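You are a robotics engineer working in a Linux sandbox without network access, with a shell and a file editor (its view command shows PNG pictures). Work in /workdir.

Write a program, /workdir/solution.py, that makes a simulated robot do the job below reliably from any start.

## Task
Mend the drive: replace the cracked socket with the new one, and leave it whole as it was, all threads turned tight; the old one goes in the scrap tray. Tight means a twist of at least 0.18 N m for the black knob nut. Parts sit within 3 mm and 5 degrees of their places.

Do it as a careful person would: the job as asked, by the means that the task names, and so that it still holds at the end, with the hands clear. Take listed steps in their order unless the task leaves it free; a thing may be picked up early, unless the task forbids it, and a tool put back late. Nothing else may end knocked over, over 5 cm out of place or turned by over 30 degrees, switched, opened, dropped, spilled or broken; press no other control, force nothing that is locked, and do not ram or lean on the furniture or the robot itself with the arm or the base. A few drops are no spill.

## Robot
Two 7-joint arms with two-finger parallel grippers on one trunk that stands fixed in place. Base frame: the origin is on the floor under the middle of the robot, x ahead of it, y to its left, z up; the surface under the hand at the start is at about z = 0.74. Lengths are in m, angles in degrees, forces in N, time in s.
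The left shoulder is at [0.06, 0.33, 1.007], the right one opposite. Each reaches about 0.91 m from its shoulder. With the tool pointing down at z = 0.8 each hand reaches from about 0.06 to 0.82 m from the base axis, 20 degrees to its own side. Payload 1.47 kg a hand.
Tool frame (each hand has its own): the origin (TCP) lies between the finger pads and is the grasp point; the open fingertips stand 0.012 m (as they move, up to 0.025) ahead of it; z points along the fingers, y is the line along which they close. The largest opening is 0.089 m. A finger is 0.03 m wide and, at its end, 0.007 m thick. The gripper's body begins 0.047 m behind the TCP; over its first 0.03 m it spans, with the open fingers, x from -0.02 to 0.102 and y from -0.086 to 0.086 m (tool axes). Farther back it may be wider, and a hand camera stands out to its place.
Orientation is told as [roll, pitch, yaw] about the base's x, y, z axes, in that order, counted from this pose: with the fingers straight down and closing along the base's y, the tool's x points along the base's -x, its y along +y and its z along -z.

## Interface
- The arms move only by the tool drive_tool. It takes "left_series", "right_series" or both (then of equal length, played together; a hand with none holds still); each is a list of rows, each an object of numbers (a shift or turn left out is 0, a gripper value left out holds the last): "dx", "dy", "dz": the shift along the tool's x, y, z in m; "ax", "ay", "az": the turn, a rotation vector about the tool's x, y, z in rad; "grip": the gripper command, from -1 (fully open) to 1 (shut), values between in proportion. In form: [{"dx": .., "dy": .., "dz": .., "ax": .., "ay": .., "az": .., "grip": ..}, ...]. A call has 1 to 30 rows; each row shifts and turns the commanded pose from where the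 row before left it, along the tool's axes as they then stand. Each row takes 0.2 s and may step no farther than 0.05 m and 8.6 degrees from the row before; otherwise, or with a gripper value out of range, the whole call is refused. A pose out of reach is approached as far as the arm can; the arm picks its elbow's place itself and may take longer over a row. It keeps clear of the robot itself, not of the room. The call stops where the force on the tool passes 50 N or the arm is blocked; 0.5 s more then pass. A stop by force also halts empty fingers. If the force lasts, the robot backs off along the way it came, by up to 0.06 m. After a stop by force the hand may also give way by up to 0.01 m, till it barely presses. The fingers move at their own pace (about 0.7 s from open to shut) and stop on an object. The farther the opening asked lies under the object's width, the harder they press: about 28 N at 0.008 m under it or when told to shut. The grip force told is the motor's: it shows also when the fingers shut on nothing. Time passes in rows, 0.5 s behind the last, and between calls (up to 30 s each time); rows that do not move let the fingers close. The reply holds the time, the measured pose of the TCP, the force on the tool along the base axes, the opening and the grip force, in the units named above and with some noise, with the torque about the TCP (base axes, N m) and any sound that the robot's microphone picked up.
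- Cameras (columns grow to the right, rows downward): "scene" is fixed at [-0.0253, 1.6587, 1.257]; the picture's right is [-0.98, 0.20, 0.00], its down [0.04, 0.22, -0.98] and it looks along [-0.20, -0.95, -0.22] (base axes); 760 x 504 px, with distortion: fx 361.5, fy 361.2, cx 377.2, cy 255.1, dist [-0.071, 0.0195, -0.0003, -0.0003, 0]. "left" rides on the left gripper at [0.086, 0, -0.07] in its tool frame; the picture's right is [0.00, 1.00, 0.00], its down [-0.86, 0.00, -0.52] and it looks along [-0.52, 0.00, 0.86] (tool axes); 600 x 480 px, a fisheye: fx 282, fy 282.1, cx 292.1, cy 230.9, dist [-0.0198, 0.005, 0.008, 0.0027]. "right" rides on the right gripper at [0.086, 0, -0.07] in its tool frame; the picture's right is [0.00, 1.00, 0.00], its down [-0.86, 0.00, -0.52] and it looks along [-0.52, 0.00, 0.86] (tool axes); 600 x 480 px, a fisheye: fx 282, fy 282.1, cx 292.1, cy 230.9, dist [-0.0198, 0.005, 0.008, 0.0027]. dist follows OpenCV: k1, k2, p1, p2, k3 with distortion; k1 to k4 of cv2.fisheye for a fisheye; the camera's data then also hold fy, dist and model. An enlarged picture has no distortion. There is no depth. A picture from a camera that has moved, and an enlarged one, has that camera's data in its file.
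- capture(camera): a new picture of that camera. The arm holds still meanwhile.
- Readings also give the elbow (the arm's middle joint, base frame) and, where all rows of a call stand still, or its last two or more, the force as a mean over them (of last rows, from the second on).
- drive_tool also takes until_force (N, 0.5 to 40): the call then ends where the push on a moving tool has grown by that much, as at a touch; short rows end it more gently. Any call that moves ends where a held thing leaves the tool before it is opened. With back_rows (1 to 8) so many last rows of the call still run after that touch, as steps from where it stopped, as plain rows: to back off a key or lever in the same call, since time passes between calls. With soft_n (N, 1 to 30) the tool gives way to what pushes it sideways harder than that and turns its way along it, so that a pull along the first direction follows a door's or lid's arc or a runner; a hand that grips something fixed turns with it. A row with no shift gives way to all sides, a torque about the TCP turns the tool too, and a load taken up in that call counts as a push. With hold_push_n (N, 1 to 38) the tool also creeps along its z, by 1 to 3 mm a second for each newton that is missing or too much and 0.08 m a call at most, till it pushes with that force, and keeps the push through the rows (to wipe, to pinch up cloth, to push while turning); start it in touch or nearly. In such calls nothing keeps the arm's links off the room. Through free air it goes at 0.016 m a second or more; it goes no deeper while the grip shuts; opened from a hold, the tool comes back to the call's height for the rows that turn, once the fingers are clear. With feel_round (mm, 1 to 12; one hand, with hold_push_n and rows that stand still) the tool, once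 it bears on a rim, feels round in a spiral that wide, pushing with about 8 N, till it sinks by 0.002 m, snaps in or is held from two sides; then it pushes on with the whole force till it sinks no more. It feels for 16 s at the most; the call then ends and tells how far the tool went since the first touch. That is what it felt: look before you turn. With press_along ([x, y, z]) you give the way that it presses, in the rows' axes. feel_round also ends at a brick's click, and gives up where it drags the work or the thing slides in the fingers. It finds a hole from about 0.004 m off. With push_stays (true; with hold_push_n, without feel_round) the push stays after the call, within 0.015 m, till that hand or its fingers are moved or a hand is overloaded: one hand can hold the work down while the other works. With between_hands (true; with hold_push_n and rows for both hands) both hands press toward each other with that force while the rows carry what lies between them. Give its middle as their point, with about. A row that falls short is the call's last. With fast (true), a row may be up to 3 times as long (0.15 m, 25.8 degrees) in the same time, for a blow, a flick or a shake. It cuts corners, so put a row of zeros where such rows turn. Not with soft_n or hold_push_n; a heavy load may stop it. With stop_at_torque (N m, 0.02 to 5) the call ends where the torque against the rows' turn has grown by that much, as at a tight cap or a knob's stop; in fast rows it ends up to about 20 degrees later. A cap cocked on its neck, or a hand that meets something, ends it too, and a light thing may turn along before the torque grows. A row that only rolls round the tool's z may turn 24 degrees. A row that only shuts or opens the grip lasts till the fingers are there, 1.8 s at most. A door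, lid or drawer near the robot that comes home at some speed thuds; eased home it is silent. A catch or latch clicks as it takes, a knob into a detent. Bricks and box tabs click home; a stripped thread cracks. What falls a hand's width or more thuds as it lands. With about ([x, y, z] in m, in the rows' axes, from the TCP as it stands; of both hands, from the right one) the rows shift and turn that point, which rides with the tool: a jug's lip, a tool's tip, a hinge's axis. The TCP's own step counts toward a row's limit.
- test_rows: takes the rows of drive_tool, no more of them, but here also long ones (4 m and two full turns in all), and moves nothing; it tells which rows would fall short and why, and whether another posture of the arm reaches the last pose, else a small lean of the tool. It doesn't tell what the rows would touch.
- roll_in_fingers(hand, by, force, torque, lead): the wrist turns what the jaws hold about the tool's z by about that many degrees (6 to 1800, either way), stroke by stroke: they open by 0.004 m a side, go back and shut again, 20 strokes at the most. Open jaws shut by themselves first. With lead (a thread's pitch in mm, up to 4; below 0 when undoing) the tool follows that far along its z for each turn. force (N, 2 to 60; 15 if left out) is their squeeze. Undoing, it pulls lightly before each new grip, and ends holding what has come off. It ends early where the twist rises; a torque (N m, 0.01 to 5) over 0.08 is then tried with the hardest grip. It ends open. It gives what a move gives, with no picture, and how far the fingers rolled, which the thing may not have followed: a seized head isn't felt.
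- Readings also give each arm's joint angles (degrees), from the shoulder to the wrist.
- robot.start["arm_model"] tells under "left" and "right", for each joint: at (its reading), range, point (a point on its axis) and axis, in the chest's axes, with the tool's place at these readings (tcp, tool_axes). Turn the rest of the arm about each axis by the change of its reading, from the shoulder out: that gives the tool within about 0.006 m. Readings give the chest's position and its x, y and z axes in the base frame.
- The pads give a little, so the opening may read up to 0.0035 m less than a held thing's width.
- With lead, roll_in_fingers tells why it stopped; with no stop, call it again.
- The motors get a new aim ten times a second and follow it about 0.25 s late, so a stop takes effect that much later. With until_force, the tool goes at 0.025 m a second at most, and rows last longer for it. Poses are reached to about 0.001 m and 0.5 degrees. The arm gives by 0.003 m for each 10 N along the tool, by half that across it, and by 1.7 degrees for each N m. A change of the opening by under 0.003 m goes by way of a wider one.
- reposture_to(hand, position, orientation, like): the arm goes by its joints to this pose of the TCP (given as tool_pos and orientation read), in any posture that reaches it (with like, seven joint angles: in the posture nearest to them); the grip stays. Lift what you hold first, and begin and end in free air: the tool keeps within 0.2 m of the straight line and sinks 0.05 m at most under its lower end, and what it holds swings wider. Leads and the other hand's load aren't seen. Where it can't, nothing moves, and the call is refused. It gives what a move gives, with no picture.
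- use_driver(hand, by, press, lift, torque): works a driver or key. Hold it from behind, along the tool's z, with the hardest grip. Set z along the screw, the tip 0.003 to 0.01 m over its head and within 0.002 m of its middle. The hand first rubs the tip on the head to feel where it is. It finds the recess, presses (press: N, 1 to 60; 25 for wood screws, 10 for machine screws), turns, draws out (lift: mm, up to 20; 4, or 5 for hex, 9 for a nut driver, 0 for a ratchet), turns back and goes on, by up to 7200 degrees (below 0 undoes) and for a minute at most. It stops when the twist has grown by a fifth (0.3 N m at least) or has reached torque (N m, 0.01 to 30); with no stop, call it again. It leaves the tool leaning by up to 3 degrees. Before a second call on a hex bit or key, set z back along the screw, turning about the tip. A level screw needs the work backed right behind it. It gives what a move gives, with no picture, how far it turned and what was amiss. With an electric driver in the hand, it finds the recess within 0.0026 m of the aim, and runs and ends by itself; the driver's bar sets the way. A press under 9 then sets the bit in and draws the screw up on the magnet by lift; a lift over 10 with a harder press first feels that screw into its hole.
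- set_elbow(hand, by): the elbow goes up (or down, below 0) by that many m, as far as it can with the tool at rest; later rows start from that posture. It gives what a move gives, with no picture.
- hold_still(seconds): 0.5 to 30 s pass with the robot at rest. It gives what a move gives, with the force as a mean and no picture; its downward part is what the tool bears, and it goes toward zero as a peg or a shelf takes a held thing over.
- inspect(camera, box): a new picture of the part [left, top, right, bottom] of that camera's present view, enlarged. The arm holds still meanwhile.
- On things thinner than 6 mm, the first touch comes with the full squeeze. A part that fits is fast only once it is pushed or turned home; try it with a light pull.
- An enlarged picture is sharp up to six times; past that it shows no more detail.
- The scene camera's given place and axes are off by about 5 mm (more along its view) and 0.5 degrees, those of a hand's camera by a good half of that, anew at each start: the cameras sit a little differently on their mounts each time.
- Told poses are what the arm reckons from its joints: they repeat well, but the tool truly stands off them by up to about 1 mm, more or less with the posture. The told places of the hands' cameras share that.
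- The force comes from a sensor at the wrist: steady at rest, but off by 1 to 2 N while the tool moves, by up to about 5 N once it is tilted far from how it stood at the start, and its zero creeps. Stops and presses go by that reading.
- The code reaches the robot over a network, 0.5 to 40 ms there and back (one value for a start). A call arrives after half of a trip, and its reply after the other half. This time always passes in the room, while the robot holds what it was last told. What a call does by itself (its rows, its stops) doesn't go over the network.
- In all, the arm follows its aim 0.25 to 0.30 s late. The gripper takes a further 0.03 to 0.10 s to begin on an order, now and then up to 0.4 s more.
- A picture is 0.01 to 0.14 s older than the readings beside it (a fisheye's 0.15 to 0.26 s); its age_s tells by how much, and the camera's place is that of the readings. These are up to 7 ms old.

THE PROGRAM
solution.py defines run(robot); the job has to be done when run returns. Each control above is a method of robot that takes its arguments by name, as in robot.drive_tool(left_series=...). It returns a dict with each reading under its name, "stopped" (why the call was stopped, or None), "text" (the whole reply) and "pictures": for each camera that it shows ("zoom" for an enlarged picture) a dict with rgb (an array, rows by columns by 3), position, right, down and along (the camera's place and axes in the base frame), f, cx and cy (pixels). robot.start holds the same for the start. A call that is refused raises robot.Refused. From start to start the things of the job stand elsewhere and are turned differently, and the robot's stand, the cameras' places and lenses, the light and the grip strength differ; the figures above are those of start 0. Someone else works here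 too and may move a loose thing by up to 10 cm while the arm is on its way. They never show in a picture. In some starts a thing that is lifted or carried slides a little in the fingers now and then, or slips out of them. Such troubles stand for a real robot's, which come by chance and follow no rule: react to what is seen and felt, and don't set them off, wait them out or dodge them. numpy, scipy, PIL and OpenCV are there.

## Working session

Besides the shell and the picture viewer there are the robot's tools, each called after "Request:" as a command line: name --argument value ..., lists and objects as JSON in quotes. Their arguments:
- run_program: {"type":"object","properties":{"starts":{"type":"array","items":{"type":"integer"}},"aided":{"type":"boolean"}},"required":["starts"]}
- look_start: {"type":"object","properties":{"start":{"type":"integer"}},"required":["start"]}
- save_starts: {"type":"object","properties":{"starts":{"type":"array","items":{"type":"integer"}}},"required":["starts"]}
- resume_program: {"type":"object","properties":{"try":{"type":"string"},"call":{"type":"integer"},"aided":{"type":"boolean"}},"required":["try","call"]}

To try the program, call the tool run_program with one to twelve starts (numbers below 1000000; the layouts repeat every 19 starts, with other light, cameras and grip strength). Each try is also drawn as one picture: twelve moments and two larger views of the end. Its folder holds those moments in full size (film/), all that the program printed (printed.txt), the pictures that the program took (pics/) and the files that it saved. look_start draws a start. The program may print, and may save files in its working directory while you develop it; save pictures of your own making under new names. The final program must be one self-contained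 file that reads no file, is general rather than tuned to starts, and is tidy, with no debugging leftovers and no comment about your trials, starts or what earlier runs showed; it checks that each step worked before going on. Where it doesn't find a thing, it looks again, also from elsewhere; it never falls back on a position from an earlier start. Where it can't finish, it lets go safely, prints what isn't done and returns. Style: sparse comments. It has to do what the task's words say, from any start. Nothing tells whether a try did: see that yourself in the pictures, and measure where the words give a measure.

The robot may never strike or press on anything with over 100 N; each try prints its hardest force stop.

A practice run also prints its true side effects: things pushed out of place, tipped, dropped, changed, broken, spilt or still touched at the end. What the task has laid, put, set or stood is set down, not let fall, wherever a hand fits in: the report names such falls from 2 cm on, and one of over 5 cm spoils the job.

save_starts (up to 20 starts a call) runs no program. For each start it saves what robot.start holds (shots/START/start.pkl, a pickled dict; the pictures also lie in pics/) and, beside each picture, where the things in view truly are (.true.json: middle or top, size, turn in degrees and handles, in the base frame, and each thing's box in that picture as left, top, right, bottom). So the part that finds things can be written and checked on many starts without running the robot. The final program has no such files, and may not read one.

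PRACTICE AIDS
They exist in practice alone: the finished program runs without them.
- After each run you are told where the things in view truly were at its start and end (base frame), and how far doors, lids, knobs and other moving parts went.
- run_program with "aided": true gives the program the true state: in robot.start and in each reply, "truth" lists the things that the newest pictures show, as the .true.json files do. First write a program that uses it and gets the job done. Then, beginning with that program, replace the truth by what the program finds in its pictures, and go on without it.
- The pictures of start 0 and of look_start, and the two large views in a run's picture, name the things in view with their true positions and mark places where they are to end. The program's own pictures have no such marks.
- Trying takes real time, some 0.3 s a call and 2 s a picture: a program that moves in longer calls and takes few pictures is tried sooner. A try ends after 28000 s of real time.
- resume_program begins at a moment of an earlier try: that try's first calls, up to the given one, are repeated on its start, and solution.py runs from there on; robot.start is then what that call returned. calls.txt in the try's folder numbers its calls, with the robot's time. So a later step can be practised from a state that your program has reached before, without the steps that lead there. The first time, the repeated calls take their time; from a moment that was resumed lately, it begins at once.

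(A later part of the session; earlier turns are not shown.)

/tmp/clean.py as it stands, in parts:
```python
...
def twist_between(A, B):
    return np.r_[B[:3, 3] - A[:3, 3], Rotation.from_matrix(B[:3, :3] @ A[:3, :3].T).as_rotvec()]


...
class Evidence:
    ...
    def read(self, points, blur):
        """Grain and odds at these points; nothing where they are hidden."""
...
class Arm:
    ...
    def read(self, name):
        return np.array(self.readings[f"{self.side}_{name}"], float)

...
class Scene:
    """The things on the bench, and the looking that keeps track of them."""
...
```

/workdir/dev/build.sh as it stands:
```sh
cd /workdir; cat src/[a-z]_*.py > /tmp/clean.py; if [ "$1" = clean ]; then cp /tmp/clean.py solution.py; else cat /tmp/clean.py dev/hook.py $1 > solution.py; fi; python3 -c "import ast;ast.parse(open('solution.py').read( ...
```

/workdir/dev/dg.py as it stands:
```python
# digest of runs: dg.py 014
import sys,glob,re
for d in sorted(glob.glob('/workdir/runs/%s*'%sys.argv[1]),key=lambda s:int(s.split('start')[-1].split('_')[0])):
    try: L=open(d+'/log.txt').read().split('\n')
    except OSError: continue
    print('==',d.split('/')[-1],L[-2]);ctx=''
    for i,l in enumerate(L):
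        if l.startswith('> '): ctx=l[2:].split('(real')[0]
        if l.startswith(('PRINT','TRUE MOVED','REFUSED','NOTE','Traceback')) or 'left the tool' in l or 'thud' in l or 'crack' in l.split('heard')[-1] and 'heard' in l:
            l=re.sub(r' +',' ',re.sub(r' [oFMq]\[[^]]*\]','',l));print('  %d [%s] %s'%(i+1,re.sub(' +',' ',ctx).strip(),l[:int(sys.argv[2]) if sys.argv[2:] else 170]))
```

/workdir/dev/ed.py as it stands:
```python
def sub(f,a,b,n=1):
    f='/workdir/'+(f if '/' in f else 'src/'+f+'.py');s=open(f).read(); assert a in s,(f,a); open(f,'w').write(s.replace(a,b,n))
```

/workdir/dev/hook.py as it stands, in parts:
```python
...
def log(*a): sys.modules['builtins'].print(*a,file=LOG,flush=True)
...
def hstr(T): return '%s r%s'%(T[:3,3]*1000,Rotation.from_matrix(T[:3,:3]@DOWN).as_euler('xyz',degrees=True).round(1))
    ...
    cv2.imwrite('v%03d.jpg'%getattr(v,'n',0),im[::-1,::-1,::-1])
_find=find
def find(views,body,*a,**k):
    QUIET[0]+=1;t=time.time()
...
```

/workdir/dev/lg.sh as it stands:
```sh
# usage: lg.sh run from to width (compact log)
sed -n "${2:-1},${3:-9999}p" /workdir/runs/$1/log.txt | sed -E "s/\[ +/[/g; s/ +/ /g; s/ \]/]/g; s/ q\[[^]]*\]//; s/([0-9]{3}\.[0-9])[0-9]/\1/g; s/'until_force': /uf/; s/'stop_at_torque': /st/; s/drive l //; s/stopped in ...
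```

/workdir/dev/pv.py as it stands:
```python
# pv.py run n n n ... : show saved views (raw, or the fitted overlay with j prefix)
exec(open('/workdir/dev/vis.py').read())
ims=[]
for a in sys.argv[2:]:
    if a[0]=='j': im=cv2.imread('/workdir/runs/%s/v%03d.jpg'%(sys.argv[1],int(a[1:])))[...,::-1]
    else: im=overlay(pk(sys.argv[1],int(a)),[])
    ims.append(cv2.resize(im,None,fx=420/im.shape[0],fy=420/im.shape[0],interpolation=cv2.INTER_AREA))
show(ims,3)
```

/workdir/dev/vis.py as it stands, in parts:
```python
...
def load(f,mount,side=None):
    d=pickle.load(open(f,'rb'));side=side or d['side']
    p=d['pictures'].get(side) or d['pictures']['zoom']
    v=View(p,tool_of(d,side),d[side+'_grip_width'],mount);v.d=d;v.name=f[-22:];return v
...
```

```bash
cd /workdir && python3 dev/dg.py 022 200 | awk '{k=$0; sub(/^ *[0-9]+ /,"",k); if(k!=p) print; p=k}' | cut -c1-200 | grep -v "no way there; nothing moved {" | head -120
```

```text
== 022_start120 END real 1965
  821 [scrap right cracked socket] PRINT cracked socket: the scrap tray is not where it was
  1174 [install left keeper] NOTE forced drop keeper row 10 from z141 D [ 48. -0. 141.]
  1175 [install left keeper] PRINT keeper: it slipped out of the fingers
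  1198 [recover] NOTE located True keeper [704.19 15.72 816.06] y-101.2 t20.8 m0.89 {[0.704, 0.012, 0.824] y79.0 t160 z[0.808, 0.839]} loc066
  1322 [push_home left] PRINT keeper: the left hand fell short of its aim
  1574 [push_home left] PRINT motor: the left hand fell short of its aim
  1713 [pick left spring pack lean 0 w12] PRINT spring pack: the spring pack is not where it was
  1735 [recover] NOTE located True spring pack [518.12 171.4 741.57] y-56.8 t0.9 m0.81 {[0.518, 0.171, 0.747] y-57.0 t0 z[0.74, 0.754]} loc096
  2263 [install left first knob nut]  c682 drive l t1272 n10 p[668. 215.9 931.3] w38.4 heard: thud
  2265 [install left first knob nut] NOTE forced drop first knob nut row 6 from z157 D [-117. -1. 157.]
  2266 [install left first knob nut] PRINT first knob nut: it slipped out of the fingers
  2289 [recover] NOTE located True first knob nut [665.55 239.93 741.77] y106.1 t1.9 m0.80 {[0.665, 0.24, 0.75] y57.0 t0 z[0.74, 0.76]} {[0.682, -0.007, 0.873] y-129.0 t0 z[0.863, 0.883]} loc126
  2477 [screw_down first knob nut] PRINT The drive is mended.
== 022_start121 END real 1254
  128 [park left] NOTE forced drop first knob nut row 9 from z40 D [-181. -45. 40.]
  129 [park left] PRINT first knob nut: it slipped out of the fingers
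  152 [recover] NOTE located True first knob nut [706.18 282.56 741.07] y-25.9 t0.3 m0.87 {[0.706, 0.283, 0.75] y-30.0 t0 z[0.74, 0.76]} {[0.484, 0.123, 0.873] y-152.0 t0 z[0.863, 0.883]} loc013
  258 [park left]  c175 drive l t327 n12 p[522. 38.4 853.9] w38.1 heard: thud
  260 [park left] NOTE forced drop second knob nut row 8 from z80 D [112. 93. 80.]
  261 [park left] PRINT second knob nut: it slipped out of the fingers
  284 [recover] NOTE located True second knob nut [512.16 -31.7 761.46] y-99.2 t179.5 m0.81 {[0.706, 0.283, 0.75] y-30.0 t0 z[0.74, 0.76]} {[0.512, -0.031, 0.75] y-155.0 t180 z[0.74, 0.76]} loc022
  704 [scrap right cracked socket] NOTE forced drop cracked socket row 8 from z31 D [ 66. 189. 31.]
  705 [scrap right cracked socket] PRINT cracked socket: it slipped out of the fingers
  731 [recover] NOTE located True cracked socket [537.53 56.19 752.06] y-153.6 t90.4 m0.86 {[0.532, 0.067, 0.751] y-153.0 t90 z[0.74, 0.762]} loc055
  1039 [install left keeper]  c381 drive l t662 n10 p[504.2 115.5 918.9] w30.8 heard: thud
  1041 [install left keeper] NOTE forced drop keeper row 6 from z148 D [ 90. 19. 148.]
  1042 [install left keeper] PRINT keeper: it slipped out of the fingers
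  1065 [recover] NOTE located True keeper [454.18 70.46 741.5 ] y-155.7 t0.8 m0.99 {[0.454, 0.071, 0.75] y-155.0 t0 z[0.74, 0.76]} loc076
  1495 [install left spring pack] NOTE forced drop spring pack row 3 from z134 D [ 29. 81. 134.]
  1496 [install left spring pack] PRINT spring pack: it slipped out of the fingers
  1519 [recover] NOTE located True spring pack [603.94 81.65 741.13] y124.8 t0.7 m0.82 {[0.604, 0.082, 0.747] y125.0 t0 z[0.74, 0.754]} loc103
  1822 [park left] PRINT second knob nut: it found no way there; nothing moved
  1863 [park left] PRINT second knob nut: something is in the way where it is to be put down
  1869 [park left] PRINT second knob nut: it found no way there; nothing moved
  1874 [park left] PRINT second knob nut: it found no way there; nothing moved
  1879 [park left] PRINT second knob nut: it found no way there; nothing moved
  1884 [park left] PRINT second knob nut: it found no way there; nothing moved
  1889 [park left] PRINT second knob nut: it found no way there; nothing moved
  1894 [park left] PRINT second knob nut: it found no way there; nothing moved
  1899 [park left] PRINT second knob nut: it found no way there; nothing moved
  1904 [park left] PRINT second knob nut: it found no way there; nothing moved
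  1909 [park left] PRINT second knob nut: it found no way there; nothing moved
  1914 [park left] PRINT second knob nut: it found no way there; nothing moved
  1919 [park left] PRINT second knob nut: it found no way there; nothing moved
  1924 [park left] PRINT second knob nut: it found no way there; nothing moved
  1925 [park left] PRINT Stopped: the second knob nut could not be moved. Not done: fit the second knob nut; fit the first knob nut.
  1930 [park left] PRINT Clearing the hands: it found no way there; nothing moved
  1935 [park left] PRINT Clearing the hands: it found no way there; nothing moved
  1940 [park left] PRINT Clearing the hands: it found no way there; nothing moved
  1945 [park left] PRINT Clearing the hands: it found no way there; nothing moved
== 022_start122 END real 1648
  771 [pick left new socket lean 0 w67] PRINT new socket: the new socket is not where it was
  804 [recover] NOTE located True new socket [ 554.46 -130.24 741.39] y-140.3 t1.7 m0.85 {[0.555, -0.13, 0.752] y-140.0 t0 z[0.74, 0.764]} loc051
  1276 [install left spring pack] NOTE forced drop spring pack row 7 from z148 D [ 28. -48. 148.]
  1277 [install left spring pack] PRINT spring pack: it slipped out of the fingers
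  1333 [recover] NOTE located True spring pack [581.91 143.24 740.64] y-129.9 t0.3 m0.76 {[0.582, 0.144, 0.747] y49.0 t0 z[0.74, 0.754]} loc088
  1342 [pick left spring pack lean 5 w12] PRINT spring pack: the fingers met something on the way to it
  1364 [recover] NOTE located True spring pack [582.43 142.62 741.22] y-130.6 t2.3 m0.78 {[0.582, 0.144, 0.747] y49.0 t0 z[0.74, 0.754]} loc095
  1373 [pick left spring pack lean 2 w12] PRINT spring pack: the fingers met something on the way to it
  1395 [recover] NOTE located True spring pack [581.97 142.76 741.8 ] y-130.6 t1.6 m0.77 {[0.582, 0.144, 0.747] y49.0 t0 z[0.74, 0.754]} loc102
  1404 [pick left spring pack lean 2 w12] PRINT spring pack: the fingers met something on the way to it
  1426 [recover] NOTE located True spring pack [582.22 142.57 741.63] y-130.4 t2.1 m0.79 {[0.582, 0.144, 0.747] y49.0 t0 z[0.74, 0.754]} loc109
  1435 [pick left spring pack lean 2 w12] PRINT spring pack: the fingers met something on the way to it
  1457 [recover] NOTE located True spring pack [582.11 142.95 741.42] y-130.6 t1.5 m0.77 {[0.582, 0.144, 0.747] y49.0 t0 z[0.74, 0.754]} loc116
  1466 [pick left spring pack lean 1 w12] PRINT spring pack: the fingers met something on the way to it
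  1488 [recover] NOTE located True spring pack [581.93 142.67 741.61] y-130.6 t1.7 m0.79 {[0.582, 0.144, 0.747] y49.0 t0 z[0.74, 0.754]} loc123
  1497 [pick left spring pack lean 2 w12] PRINT spring pack: the fingers met something on the way to it
  1519 [recover] NOTE located True spring pack [582.21 143.09 740.51] y-130.5 t2.1 m0.78 {[0.582, 0.144, 0.747] y49.0 t0 z[0.74, 0.754]} loc130
  1528 [pick left spring pack lean 2 w12] PRINT spring pack: the fingers met something on the way to it
  1550 [recover] NOTE located True spring pack [582.33 143.31 741.07] y-130.4 t1.4 m0.79 {[0.582, 0.144, 0.747] y49.0 t0 z[0.74, 0.754]} loc137
  1559 [pick left spring pack lean 5 w12] PRINT spring pack: the fingers met something on the way to it
  1581 [recover] NOTE located True spring pack [582.04 142.66 741.73] y-130.4 t1.9 m0.77 {[0.582, 0.144, 0.747] y49.0 t0 z[0.74, 0.754]} loc144
  1590 [pick left spring pack lean 2 w12] PRINT spring pack: the fingers met something on the way to it
  1612 [recover] NOTE located True spring pack [582.25 142.79 741.84] y-130.8 t2.0 m0.78 {[0.582, 0.144, 0.747] y49.0 t0 z[0.74, 0.754]} loc151
  1621 [pick left spring pack lean 2 w12] PRINT spring pack: the fingers met something on the way to it
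  1643 [recover] NOTE located True spring pack [582.25 142.68 741.53] y-130.6 t2.2 m0.77 {[0.582, 0.144, 0.747] y49.0 t0 z[0.74, 0.754]} loc158
  1652 [pick left spring pack lean 2 w12] PRINT spring pack: the fingers met something on the way to it
  1674 [recover] NOTE located True spring pack [581.96 142.6 742. ] y-130.5 t2.0 m0.76 {[0.582, 0.144, 0.747] y49.0 t0 z[0.74, 0.754]} loc165
  1683 [pick left spring pack lean 2 w12] PRINT spring pack: the fingers met something on the way to it
  1705 [recover] NOTE located True spring pack [582.19 142.63 741.73] y-130.5 t2.6 m0.79 {[0.582, 0.144, 0.747] y49.0 t0 z[0.74, 0.754]} loc172
  1714 [pick left spring pack lean 2 w12] PRINT spring pack: the fingers met something on the way to it
  1715 [pick left spring pack lean 2 w12] PRINT Stopped: the spring pack could not be moved. Not done: fit the spring pack; fit the guard; fit the second knob nut; fit the first knob nut.
== 022_start123 END real 853
  628 [park left] NOTE forced drop keeper row 2 from z130 D [ 42. 61. 130.]
  629 [park left] PRINT keeper: it slipped out of the fingers
  652 [recover] NOTE located True keeper [732.47 266.06 751.83] y-135.4 t88.9 m0.96 {[0.739, 0.274, 0.751] y127.0 t90 z[0.74, 0.762]} loc038
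  794 [install left new socket] NOTE forced drop new socket row 9 from z94 D [187. 35. 94.]
  795 [install left new socket] PRINT new socket: it slipped out of the fingers
  818 [recover] NOTE located True new socket [560.99 10.86 766.68] y-123.8 t90.6 m0.79 {[0.568, 0.002, 0.765] y-142.0 t90 z[0.744, 0.786]} loc052
  868 [park left] PRINT new socket: it found no way there; nothing moved
  873 [park left] PRINT new socket: it found no way there; nothing moved
  878 [park left] PRINT new socket: it found no way there; nothing moved
  883 [park left] PRINT new socket: it found no way there; nothing moved
  888 [park left] PRINT new socket: it found no way there; nothing moved
  893 [park left] PRINT new socket: it found no way there; nothing moved
  898 [park left] PRINT new socket: it found no way there; nothing moved
  903 [park left] PRINT new socket: it found no way there; nothing moved
  908 [park left] PRINT new socket: it found no way there; nothing moved
  913 [park left] PRINT new socket: it found no way there; nothing moved
  918 [park left] PRINT new socket: it found no way there; nothing moved
  923 [park left] PRINT new socket: it found no way there; nothing moved
  928 [park left] PRINT new socket: it found no way there; nothing moved
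  929 [park left] PRINT Stopped: the new socket could not be moved. Not done: fit the new socket; fit the keeper; fit the motor; fit the spring pack; fit the guard; fit the second knob nut; fit the fi
  934 [park left] PRINT Clearing the hands: it found no way there; nothing moved
  939 [park left] PRINT Clearing the hands: it found no way there; nothing moved
  985 [park left] PRINT Clearing the hands: the new socket is not where it was
== 022_start124 END real 1757
  548 [pick left motor lean 0 w52] PRINT motor: it does not sit in the fingers as it should
  609 [park left] NOTE located True motor [612.38 380.01 741.23] y0.6 t0.2 m0.72 {[0.626, 0.366, 0.804] y1.0 t0 z[0.74, 0.868]} loc034
  658 [park left]  c255 drive l t462 n15 p[577.9 467. 876.5] w31.0 heard: thud
  660 [park left] NOTE forced drop keeper row 11 from z105 D [-274. 31. 104.]
  661 [park left] PRINT keeper: it slipped out of the fingers
  684 [recover] NOTE located True keeper [572.16 422.05 741.41] y-63.9 t1.2 m0.96 {[0.572, 0.423, 0.75] y-64.0 t0 z[0.74, 0.76]} loc043
  941 [drag keeper] PRINT keeper: no hand can get at it
  962 [recover] NOTE located True keeper [572.17 422.56 742.02] y-63.8 t0.9 m0.96 {[0.572, 0.423, 0.75] y-64.0 t0 z[0.74, 0.76]} loc061
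  969 [drag keeper] TRUE MOVED keeper block [572. 423. 750. -64. 0.] [529. 424. 750. -64. 0.]
  970 [drag keeper] TRUE MOVED drive motor [626. 366. 804. 1. 0.] [683. 384. 776. -80. 88.]
  971 [drag keeper] TRUE MOVED drive leaflet [809. 175. 873. -86. 0.] [837. 172. 873. -93. 0.]
  993 [drag keeper] NOTE located True keeper [528.31 422.79 741.17] y-63.9 t1.3 m0.98 {[0.528, 0.423, 0.75] y-64.0 t0 z[0.74, 0.76]} loc067
```

```bash
cd /workdir && python3 - <<'E'
exec(open('/workdir/dev/ed.py').read())
sub('dev/hook.py',"_find=find\n","""_mh=Scene.measure_held
def mh(self,arm,*a,**k):
    global fit
    f0=fit;n=[0];b4=arm.load.T
    def f(*a,**k):
        n[0]+=1
        return (f0 if n[0]==1 else _fit)(*a,**k)
    fit=f
    try: r=_mh(self,arm,*a,**k)
    finally: fit=f0
    log('  held',r,hstr(arm.load.T),'d%s'%(twist_between(b4,arm.load.T)*[1e3,1e3,1e3,57.3,57.3,57.3]));return r
Scene.measure_held=mh
_find=find
""")
E
g(){ NOM=1 bash dev/lg.sh "$@"; }; sed -n 1770,1870p runs/022_start121/log.txt | grep -v "^  fit\|^     true" | cut -c1-330 | sed -E 's/ +/ /g'
```

```text
> carry second knob nut (real 1177)
> pick left second knob nut lean 19 w29 (real 1178)
 c547 drive l t930 n2 p[575.9 173.2 979.2] o[ 0.2 0.2 -152.1] F[-0.2 -0.5 0.3] M[ 0.07 -0.03 -0.01] w53.2 q[22 13 -6 99 2 68 44] 
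 c548 repos l t931 n0 p[514.6 -41.5 980. ] o[ -0.2 -19.1 129.8] F[ 0.1 -0.5 0.2] M[0.01 0.01 0. ] w53.2 q[ 42 47 -3 45 -2 107 -11] 
 c549 drive l t933 n6 p[532.4 -56. 838.2] o[ 0.6 -19. 129.7] F[ 0.1 -0.5 0.4] M[ 0.02 -0.01 0. ] w53.2 q[ 41 54 -2 55 -1 90 -10] 
 c550 drive l t934 n1 p[532.4 -56. 838.2] o[ 0.6 -19. 129.7] F[-0.13 -0.48 0.17] M[ 0. -0.03 0. ] w38.1 q[ 41 54 -2 55 -1 90 -10] 
 c552 drive l t938 n16 {'until_force': 5.0} p[516.6 -37.2 771.8] o[ -0.2 -18.5 130.9] F[-0.1 -0.5 0.4] M[ 0.02 -0.04 0. ] w38.1 q[41 51 -2 72 -2 75 -9] 
 c554 drive l t940 n1 p[516.5 -37.3 772. ] o[ -0.2 -18.5 130.9] F[-0.1 -0.63 0.3 ] M[ 0.04 -0.02 0. ] w29.0 q[41 51 -2 72 -2 75 -9] 
 c555 drive l t941 n5 {'until_force': 15} p[516.6 -37.2 786.5] o[ -0.2 -18.5 130.9] F[-0.1 -0.6 0. ] M[ 0.04 -0.03 -0.01] w29.0 q[41 50 -2 72 -2 77 -9] 
> park left (real 1192)
 c557 drive l t945 n6 p[515.9 -37.1 980.3] o[ -0.2 -18.5 130.8] F[ 0. -0.6 0. ] M[ 0.04 -0.02 -0.01] w29.0 q[ 41 45 -1 48 -2 106 -10] 
REFUSED reposture_to it found no way there; nothing moved {'hand': 'left', 'position': [0.5134989622722129, -0.028517835740356184, 0.98], 'orientation': [-0.16551130984791332, 71.5185849209433, 40.92177362977085], 'like': [17.994134128996198, 15.0, 0.0, 115.0, 58.939387997897434, 111.02106099293728, -122.85241684606711]}
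PRINT second knob nut: it found no way there; nothing moved
> recover (real 1196)
 c559 drive l t946 n5 {'until_force': 15} p[514.9 -35.7 995. ] o[ -0.2 -18.5 130.9] F[ 0.1 -0.6 0.1] M[ 0.04 -0.01 -0.01] w29.0 q[ 41 46 -1 44 -2 108 -10] 
> park left (real 1197)
 c560 repos l t950 n0 p[513.6 -29.1 980. ] o[-0.6 71.7 40.4] F[-0.7 -1.1 1. ] M[ 0.19 -0.1 -0.06] w29.0 q[ -4 54 36 66 36 99 -115] 
 c562 drive l t958 n30 {'until_force': 5.0} p[513. -28.3 845.6] o[ 0.5 71.2 42. ] F[-0.8 -1.2 1.1] M[ 0.21 -0.12 -0.07] w29.0 q[ -2 64 33 67 31 91 -124] 
 c563 drive l t960 n17 {'until_force': 5.0} p[519.5 -31.3 841.3] o[-4.7 70.1 37.2] F[-0.9 -1. 0.8] M[ 0.17 -0.11 -0.04] w29.0 q[ -1 65 33 66 31 90 -126] stopped in row 6 (left hand): the arm was blocked (forearm on something outside) the left forearm leant on something, up to 58 N hardest press of base, trunk or a
PRINT second knob nut: something is in the way where it is to be put down
> recover (real 1212)
 c564 drive l t962 n5 {'until_force': 15} p[519.6 -31. 854.9] o[-4.4 70.3 37.5] F[-0.6 -1.3 0.9] M[ 0.19 -0.09 -0.11] w29.0 q[ -2 64 34 66 31 91 -125] the left forearm leant on something, up to 14 N hardest press of base, trunk or arm so far: 58 N stops so far: 1
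> park left (real 1214)
 c565 drive l t963 n4 p[519.2 -31.2 980.4] o[-4.4 70.3 37.5] F[-0.6 -1.2 1. ] M[ 0.2 -0.11 -0.08] w29.0 q[ -4 54 38 65 34 98 -116] hardest press of base, trunk or arm so far: 58 N stops so far: 1
REFUSED reposture_to it found no way there; nothing moved {'hand': 'left', 'position': [0.5884736405290651, -0.0126316420150447, 0.98], 'orientation': [0.0268279306972403, 71.53072185751874, -123.31602202906697], 'like': [53.41660642436619, 15.0, 0.0, 115.0, -64.66759758575408, 101.42716158608371, 117.6600529066403]}
PRINT second knob nut: it found no way there; nothing moved
> recover (real 1217)
```

```bash
cd /workdir && sed -n 818,880p runs/022_start123/log.txt | grep -v "^  fit\|^     true" | cut -c1-330 | sed -E 's/ +/ /g'; sed -n 930,990p runs/022_start123/log.txt | grep -v "^  fit\|^     true" | cut -c1-330 | sed -E 's/ +/ /g'
```

```text
NOTE located True new socket [560.99 10.86 766.68] y-123.8 t90.6 m0.79 {[0.568, 0.002, 0.765] y-142.0 t90 z[0.744, 0.786]} loc052
> pick left new socket lean 26 w67 (real 781)
 c303 drive l t545 n4 p[543.3 -10.5 981. ] o[ 0. -0.1 31.6] F[-0.4 -0.2 0. ] M[ 0.03 -0.04 0. ] w75.2 q[ 31 24 6 84 -2 73 -112] 
 c304 repos l t548 n0 p[556. -28.3 980.1] o[-19. -18. 133.9] F[-0.8 0. 0.2] M[-0.02 -0.11 -0.05] w75.2 q[ 54 51 -24 43 -3 103 -14] 
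 c305 drive l t550 n6 p[566.1 -36.5 842.5] o[-19.4 -18.1 133.9] F[-0.7 0.4 0.4] M[-0.09 -0.08 -0.05] w75.2 q[ 55 56 -22 57 -3 85 -9] 
 c306 drive l t551 n1 p[566.2 -36.8 842.5] o[-19.4 -18.1 133.9] F[-0.9 0.14 0.07] M[-0.01 -0.11 -0.07] w77.1 q[ 55 56 -22 57 -3 85 -9] 
 c308 drive l t555 n16 {'until_force': 5.0} p[568. -6.7 777.8] o[-18.9 -17.9 134.2] F[-1.1 -0.1 0.2] M[-0.01 -0.13 -0.07] w77.1 q[ 56 56 -24 70 -2 73 -9] 
 c310 drive l t557 n1 p[568.4 -7.2 778.8] o[-18.7 -18.2 134.1] F[-0.9 0.1 0.29] M[-0.02 -0.1 -0.06] w67.2 q[ 55 56 -24 69 -2 74 -9] 
 c311 drive l t558 n5 {'until_force': 15} p[567.7 -6.7 793.8] o[-18.7 -18.2 134.1] F[-0.7 0.4 -0.2] M[-0.05 -0.08 -0.05] w67.2 q[ 56 54 -24 69 -2 75 -10] 
> park left (real 799)
 c313 drive l t562 n6 p[567.3 -6.5 979.3] o[-18.6 -18.3 134.1] F[-1. 0.4 -0.4] M[-0.03 -0.13 -0.07] w67.2 q[ 53 48 -24 48 -4 100 -15] 
REFUSED reposture_to it found no way there; nothing moved {'hand': 'left', 'position': [0.40079096512006396, -0.18657331596385698, 0.98], 'orientation': [4.1397267712603965, 72.59435034132296, -165.91951474096857], 'like': [79.00448737451333, 15.0, 0.0, 115.0, -77.38202168369402, 77.58678531016612, 124.76437886397662]}
PRINT new socket: it found no way there; nothing moved
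> recover (real 802)
 c315 drive l t563 n5 {'until_force': 15} p[567.3 -6.9 994.6] o[-18.7 -18.2 134.1] F[-1. 0.2 -0.1] M[-0.03 -0.12 -0.06] w67.2 q[ 52 49 -24 43 -4 103 -16] 
> park left (real 803)
REFUSED reposture_to it found no way there; nothing moved {'hand': 'left', 'position': [0.40079096512006396, -0.18657331596385698, 0.98], 'orientation': [4.1397267712603965, 72.59435034132296, -165.91951474096857], 'like': [79.00448737451333, 15.0, 0.0, 115.0, -77.38202168369402, 77.58678531016612, 124.76437886397662]}
PRINT new socket: it found no way there; nothing moved
> recover (real 804)
 c317 drive l t565 n5 {'until_force': 15} p[ 562. -3.9 1009.7] o[-18.7 -18.2 134.1] F[-1. 0. -0.1] M[ 0. -0.12 -0.06] w67.2 q[ 52 48 -24 44 -5 105 -16] 
> park left (real 805)
REFUSED reposture_to it found no way there; nothing moved {'hand': 'left', 'position': [0.40079096512006396, -0.18657331596385698, 0.98], 'orientation': [4.1397267712603965, 72.59435034132296, -165.91951474096857], 'like': [79.00448737451333, 15.0, 0.0, 115.0, -77.38202168369402, 77.58678531016612, 124.76437886397662]}
PRINT new socket: it found no way there; nothing moved
> recover (real 805)
 c319 drive l t567 n5 {'until_force': 15} p[ 557.2 -0.2 1024.3] o[-18.7 -18.2 134.1] F[-0.9 0.4 -0.3] M[-0.04 -0.12 -0.06] w67.2 q[ 52 47 -24 43 -5 106 -16] 
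> recover (real 823)
 c339 drive l t586 n5 {'until_force': 15} p[ 481.1 49.8 1173.1] o[-18.7 -18.2 134.1] F[-0.7 0.2 -0.3] M[-0.02 -0.1 -0.05] w67.2 q[ 57 32 -25 42 -11 121 -20] 
> park left (real 824)
REFUSED reposture_to it found no way there; nothing moved {'hand': 'left', 'position': [0.40079096512006396, -0.18657331596385698, 0.98], 'orientation': [4.1397267712603965, 72.59435034132296, -165.91951474096857], 'like': [79.00448737451333, 15.0, 0.0, 115.0, -77.38202168369402, 77.58678531016612, 124.76437886397662]}
PRINT Clearing the hands: it found no way there; nothing moved
> recover (real 825)
 c341 drive l t588 n6 {'until_force': 15} p[ 469.7 57.6 1187.8] o[-18.7 -18.2 134.1] F[-0.8 0. -0.2] M[ 0. -0.1 -0.05] w67.2 q[ 58 29 -25 43 -12 123 -20] 
> park left (real 826)
REFUSED reposture_to it found no way there; nothing moved {'hand': 'left', 'position': [0.40079096512006396, -0.18657331596385698, 0.98], 'orientation': [4.1397267712603965, 72.59435034132296, -165.91951474096857], 'like': [79.00448737451333, 15.0, 0.0, 115.0, -77.38202168369402, 77.58678531016612, 124.76437886397662]}
PRINT Clearing the hands: it found no way there; nothing moved
> recover (real 827)
 c343 drive l t590 n6 {'until_force': 15} p[ 458.3 65.5 1202.7] o[-18.7 -18.2 134.1] F[-0.7 0.3 0. ] M[-0.06 -0.08 -0.05] w67.2 q[ 61 28 -30 44 -11 124 -22] 
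> park left (real 828)
 c344 repos l t595 n0 p[619.8 608.2 979.9] o[ 3.6 72.9 118.7] F[ 0.5 -0.8 1.1] M[ 0.21 0.11 -0.02] w67.2 q[ -60 53 21 62 50 96 -114] 
 c346 drive l t602 n30 {'until_force': 5.0} p[619.5 607.9 843.5] o[ 4.9 72.4 119.9] F[ 0.9 -0.1 1. ] M[ 0.17 0.13 -0.11] w67.2 q[ -58 65 20 61 47 90 -124] 
 c347 drive l t606 n17 {'until_force': 5.0} p[618.6 608. 768.3] o[ 4.9 72.4 119.9] F[ 0.5 -0.5 1.1] M[ 0.19 0.11 -0.02] w67.2 q[ -56 75 19 55 46 89 -127] 
 c348 drive l t607 n5 {'until_force': 3} p[618.8 608.4 767.9] o[ 4.8 72.3 119.8] F[-0.4 -1. 3. ] M[0.33 0.17 0.07] w67.2 q[ -56 75 19 54 46 89 -127] stopped in row 3 (left hand): TOUCH 
 c349 drive l t608 n1 p[618.9 608.3 768. ] o[ 3.5 72.5 118.7] F[ 0.32 -0.49 1.93] M[0.25 0.13 0.01] w76.9 q[ -57 75 19 55 46 89 -127] 
 c350 drive l t610 n6 p[583.5 664.8 788.6] o[ 5.9 72.4 120.6] F[ 0.7 -0.5 1.1] M[ 0.17 0.11 -0.06] w76.9 q[ -60 81 18 40 43 100 -122] 
PRINT Clearing the hands: the new socket is not where it was
> recover (real 849)
 c352 drive l t612 n4 p[559.7 681.5 797.9] o[ 5.9 72.4 120.6] F[ 0.7 -0.6 1.2] M[ 0.18 0.11 -0.04] w76.9 q[ -62 80 18 41 42 102 -123] 
 c353 drive l t614 n6 p[559.4 681.7 979.9] o[ 5.9 72.4 120.6] F[ 0.5 -0.2 0.9] M[ 0.14 0.09 -0.05] w76.9 q[ -66 61 22 47 46 108 -112] 
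 c354 repos l t617 n0 p[ 280.3 490.4 1097.9] o[ -0.1 -0.1 -143.9] F[-0.4 0.2 0.3] M[-0.02 -0.06 0. ] w76.9 q[-35 -40 0 129 0 90 1] 
 c355 drive l t618 n3 p[ 280.4 489.4 1096.6] o[ 0.2 0.2 -144. ] F[-0.2 0.22 0. ] M[-0.01 0.01 0. ] w76.9 q[-35 -40 -1 130 0 90 0] 
```

```bash
cd /workdir && sed -n 1330,1345p runs/022_start122/log.txt | cut -c1-330 | sed -E 's/ +/ /g'; sed -n 1364,1374p runs/022_start122/log.txt | cut -c1-330 | sed -E 's/ +/ /g'; python3 dev/pv.py 022_start122 86 87 88 j89 j96 90
```

```text
 c434 drive l t769 n4 p[572.6 161.9 917.8] o[ 0. 0.1 -54.5] F[ 0.3 0.3 -0.1] M[-0.04 0.06 0.02] w74.8 q[ 32 16 -15 105 5 59 140] 
 search [86, 87, 88] s2.05 [582.1 143.33 755.08] y120.0 t177.9; s2.05 [582.15 143.33 754.91] y126.6 t177.8; 6s
 settle True m0.76 [581.91 143.24 740.64] y50.1 t0.3
NOTE located True spring pack [581.91 143.24 740.64] y-129.9 t0.3 m0.76 {[0.582, 0.144, 0.747] y49.0 t0 z[0.74, 0.754]} loc088
> pick left spring pack lean 5 w12 (real 984)
 c436 drive l t776 n3 p[572. 162.5 980.2] o[ 0.1 0. -54.5] F[0.2 0.4 0.1] M[-0.04 0.03 0.01] w74.8 q[ 32 13 -15 99 4 68 141] 
 c437 repos l t782 n0 p[576.7 136.7 980.1] o[ 0. -5.2 50. ] F[-0.1 0.2 0.5] M[-0.01 0.01 0.01] w74.8 q[ 19 14 3 98 -6 67 -105] 
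 c438 drive l t784 n6 p[576. 136.9 838.5] o[ 0. -4.8 50.1] F[-0.1 0.4 0.3] M[-0.04 0. 0.01] w74.8 q[ 22 23 0 109 -6 46 -104] 
 c439 drive l t785 n1 p[576.1 136.9 838.6] o[ 0. -4.8 50.1] F[0.01 0.28 0.26] M[-0.03 0.01 0.02] w28.4 q[ 22 23 0 109 -6 46 -104] 
 fit [89] spring pack m0.85 [581.97 143.84 740.59] y-130.1 t0.3 d[ 0.06 0.6 -0.05 0.01 -0. -0.23] | 
 true {[0.582, 0.144, 0.747] y49.0 t0 z[0.74, 0.754]}
 c441 drive l t789 n16 {'until_force': 5.0} p[580.3 140.6 777.1] o[-0.2 -5.3 50.1] F[-0.1 0.1 0.9] M[ 0. -0.03 0. ] w28.4 q[ 21 30 0 110 -8 38 -102] stopped in row 15 (left hand): TOUCH 
PRINT spring pack: the fingers met something on the way to it
> recover (real 996)
 c442 drive l t790 n4 p[578.4 138.9 807. ] o[-0.1 -5.2 50.1] F[0.1 0.1 0.3] M[0.01 0.02 0.02] w28.4 q[ 21 26 1 110 -8 42 -103] 
 c443 drive l t792 n5 p[578.1 139.3 981. ] o[-0.2 -5.2 50.1] F[0. 0.5 0.2] M[-0.05 0. 0.01] w28.4 q[ 20 14 2 98 -6 67 -105] 
NOTE located True spring pack [582.43 142.62 741.22] y-130.6 t2.3 m0.78 {[0.582, 0.144, 0.747] y49.0 t0 z[0.74, 0.754]} loc095
> pick left spring pack lean 2 w12 (real 1037)
 c465 drive l t830 n3 p[569.6 131.8 980.1] o[-0.2 0.2 45.9] F[-0.2 0.1 -0.1] M[ 0.01 -0.02 0.02] w74.8 q[ 17 14 5 97 -1 69 -112] 
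 c466 repos l t831 n0 p[579.8 144.9 980.9] o[-2.1 0.1 49.4] F[-0.2 0.1 -0.3] M[ 0. -0.01 0.01] w74.8 q[ 16 14 4 98 0 66 -111] 
 c467 drive l t833 n6 p[579.9 145.6 837.8] o[-2.5 -0.1 49.4] F[ 0. 0.3 -0.1] M[-0.02 -0.01 0.02] w74.8 q[ 15 23 5 110 -1 45 -110] 
 c468 drive l t834 n1 p[580. 145.7 838. ] o[-2.5 -0.1 49.4] F[0.07 0.15 0.02] M[0.02 0.02 0.02] w28.4 q[ 15 23 5 110 -1 45 -110] 
 fit [96] spring pack m0.89 [582.33 143.22 741.24] y-130.9 t2.3 d[-0.11 0.6 0.02 0. 0.01 -0.3 ] | 
 true {[0.582, 0.144, 0.747] y49.0 t0 z[0.74, 0.754]}
 c470 drive l t838 n16 {'until_force': 5.0} p[582.8 142.7 781. ] o[-0.6 -0.7 49.5] F[ 0.3 -0.1 0.9] M[0.04 0.01 0. ] w28.4 q[ 16 30 4 109 -4 40 -108] stopped in row 15 (left hand): TOUCH 
PRINT spring pack: the fingers met something on the way to it
> recover (real 1047)
```

View /tmp/m.png

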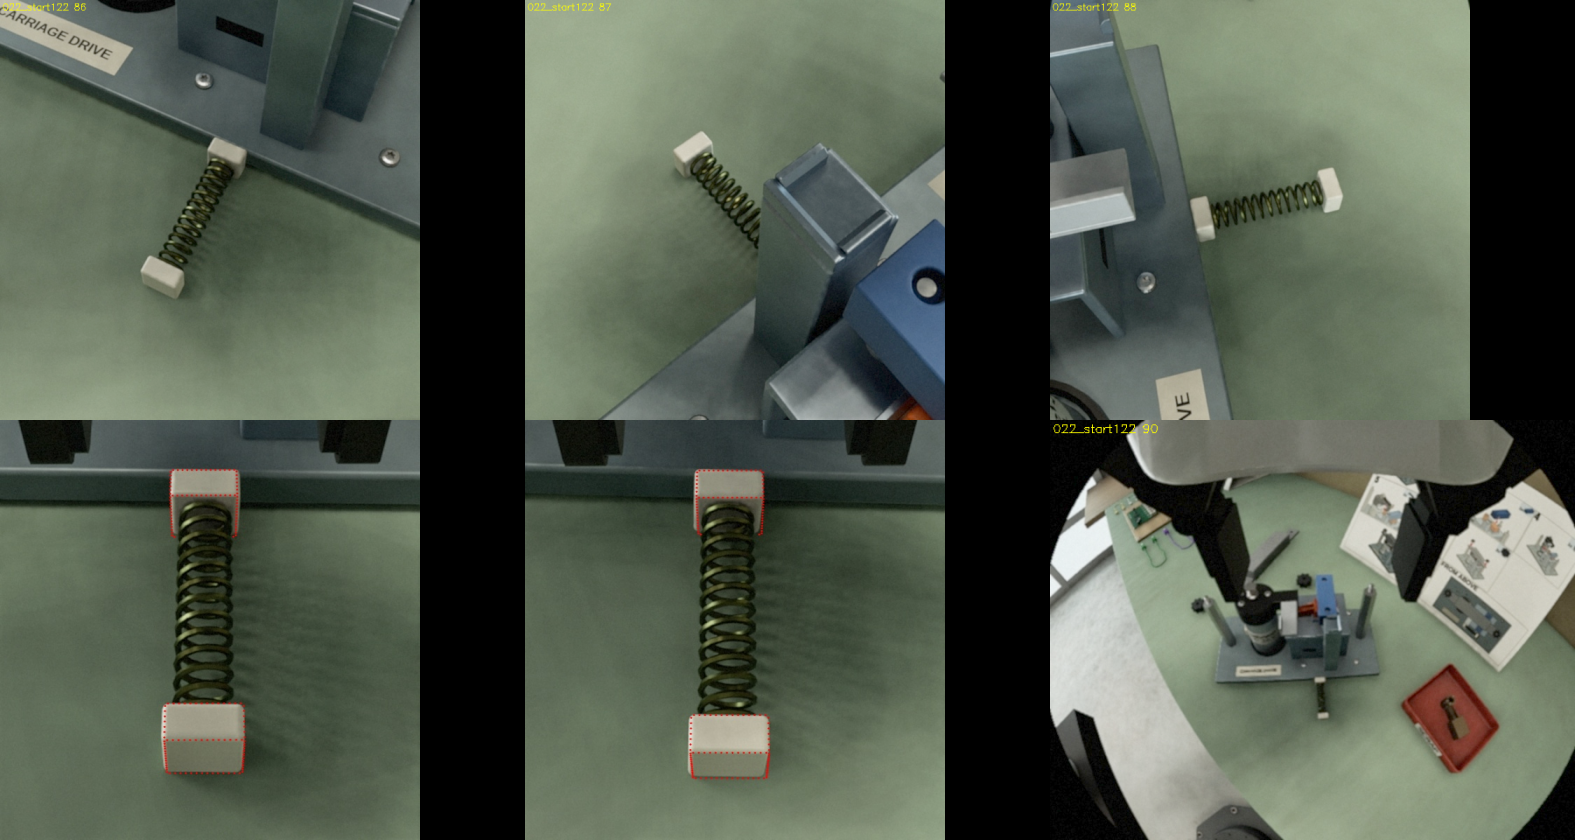

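```bash
cd /workdir && sed -n '/^def tip_reach/,$p' src/b_solid.py src/c_parts.py | head -60; grep -n "def hand_shape" -A26 src/*.py | head -60
```

```text
src/d_view.py:9:def hand_shape(opening_mm, with_camera=False):
src/d_view.py-10-    half, tip = opening_mm / 2, tip_reach(opening_mm * MM) / MM
src/d_view.py-11-    solids = [box(-20, 20, -50, 50, -77, -47, drawn=False), box(-38, 38, -52, 52, -260, -66, drawn=False)]
src/d_view.py-12-    if with_camera:
src/d_view.py-13-        solids.append(box(20, 108, -35, 35, -120, -47, drawn=False))
src/d_view.py-14-    for side in (1, -1):
src/d_view.py-15-        def ring(inner, outer, z, x=15.5):
src/d_view.py-16-            return level(rectangle(-x, x, side * inner, side * outer), z)
src/d_view.py-17-        solids += [Solid(ring(half, half + 7.5, tip), ring(half, half + 7.5, tip - 16), drawn=False),
src/d_view.py-18-                   Solid(ring(half, half + 12, tip - 15), ring(half, half + 12, tip - 33), drawn=False),
src/d_view.py-19-                   Solid(ring(half, half + 22, tip - 30, 19), ring(half, half + 26, tip - 45, 19), drawn=False),
src/d_view.py-20-                   Solid(ring(half, half + 26, tip - 45, 19), ring(12, 52 + half * 0.75, -62, 20), drawn=False)]
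src/d_view.py-21-    return Shape(solids)
src/d_view.py-22-
src/d_view.py-23-
src/d_view.py-24-def sample(image, pixels):
src/d_view.py-25-    pixels = np.asarray(pixels, np.float32)
src/d_view.py-26-    count = pixels.size // 2
src/d_view.py-27-    padded = np.zeros((count // 1024 * 1024 + 1024, 2), np.float32)
src/d_view.py-28-    padded[:count] = pixels.reshape(-1, 2)
src/d_view.py-29-    values = cv2.remap(image, padded.reshape(-1, 1024, 2), None, cv2.INTER_LINEAR, borderMode=cv2.BORDER_REPLICATE)
src/d_view.py-30-    return values.reshape(-1, *image.shape[2:])[:count].reshape(*pixels.shape[:-1], *image.shape[2:])
src/d_view.py-31-
src/d_view.py-32-
src/d_view.py-33-def grain_of(tone):
src/d_view.py-34-    """Where edges run and which way, as a vector at twice their angle."""
src/d_view.py-35-    dx, dy = (cv2.Sobel(tone, cv2.CV_32F, 1 - k, k) / 8 for k in (0, 1))
```

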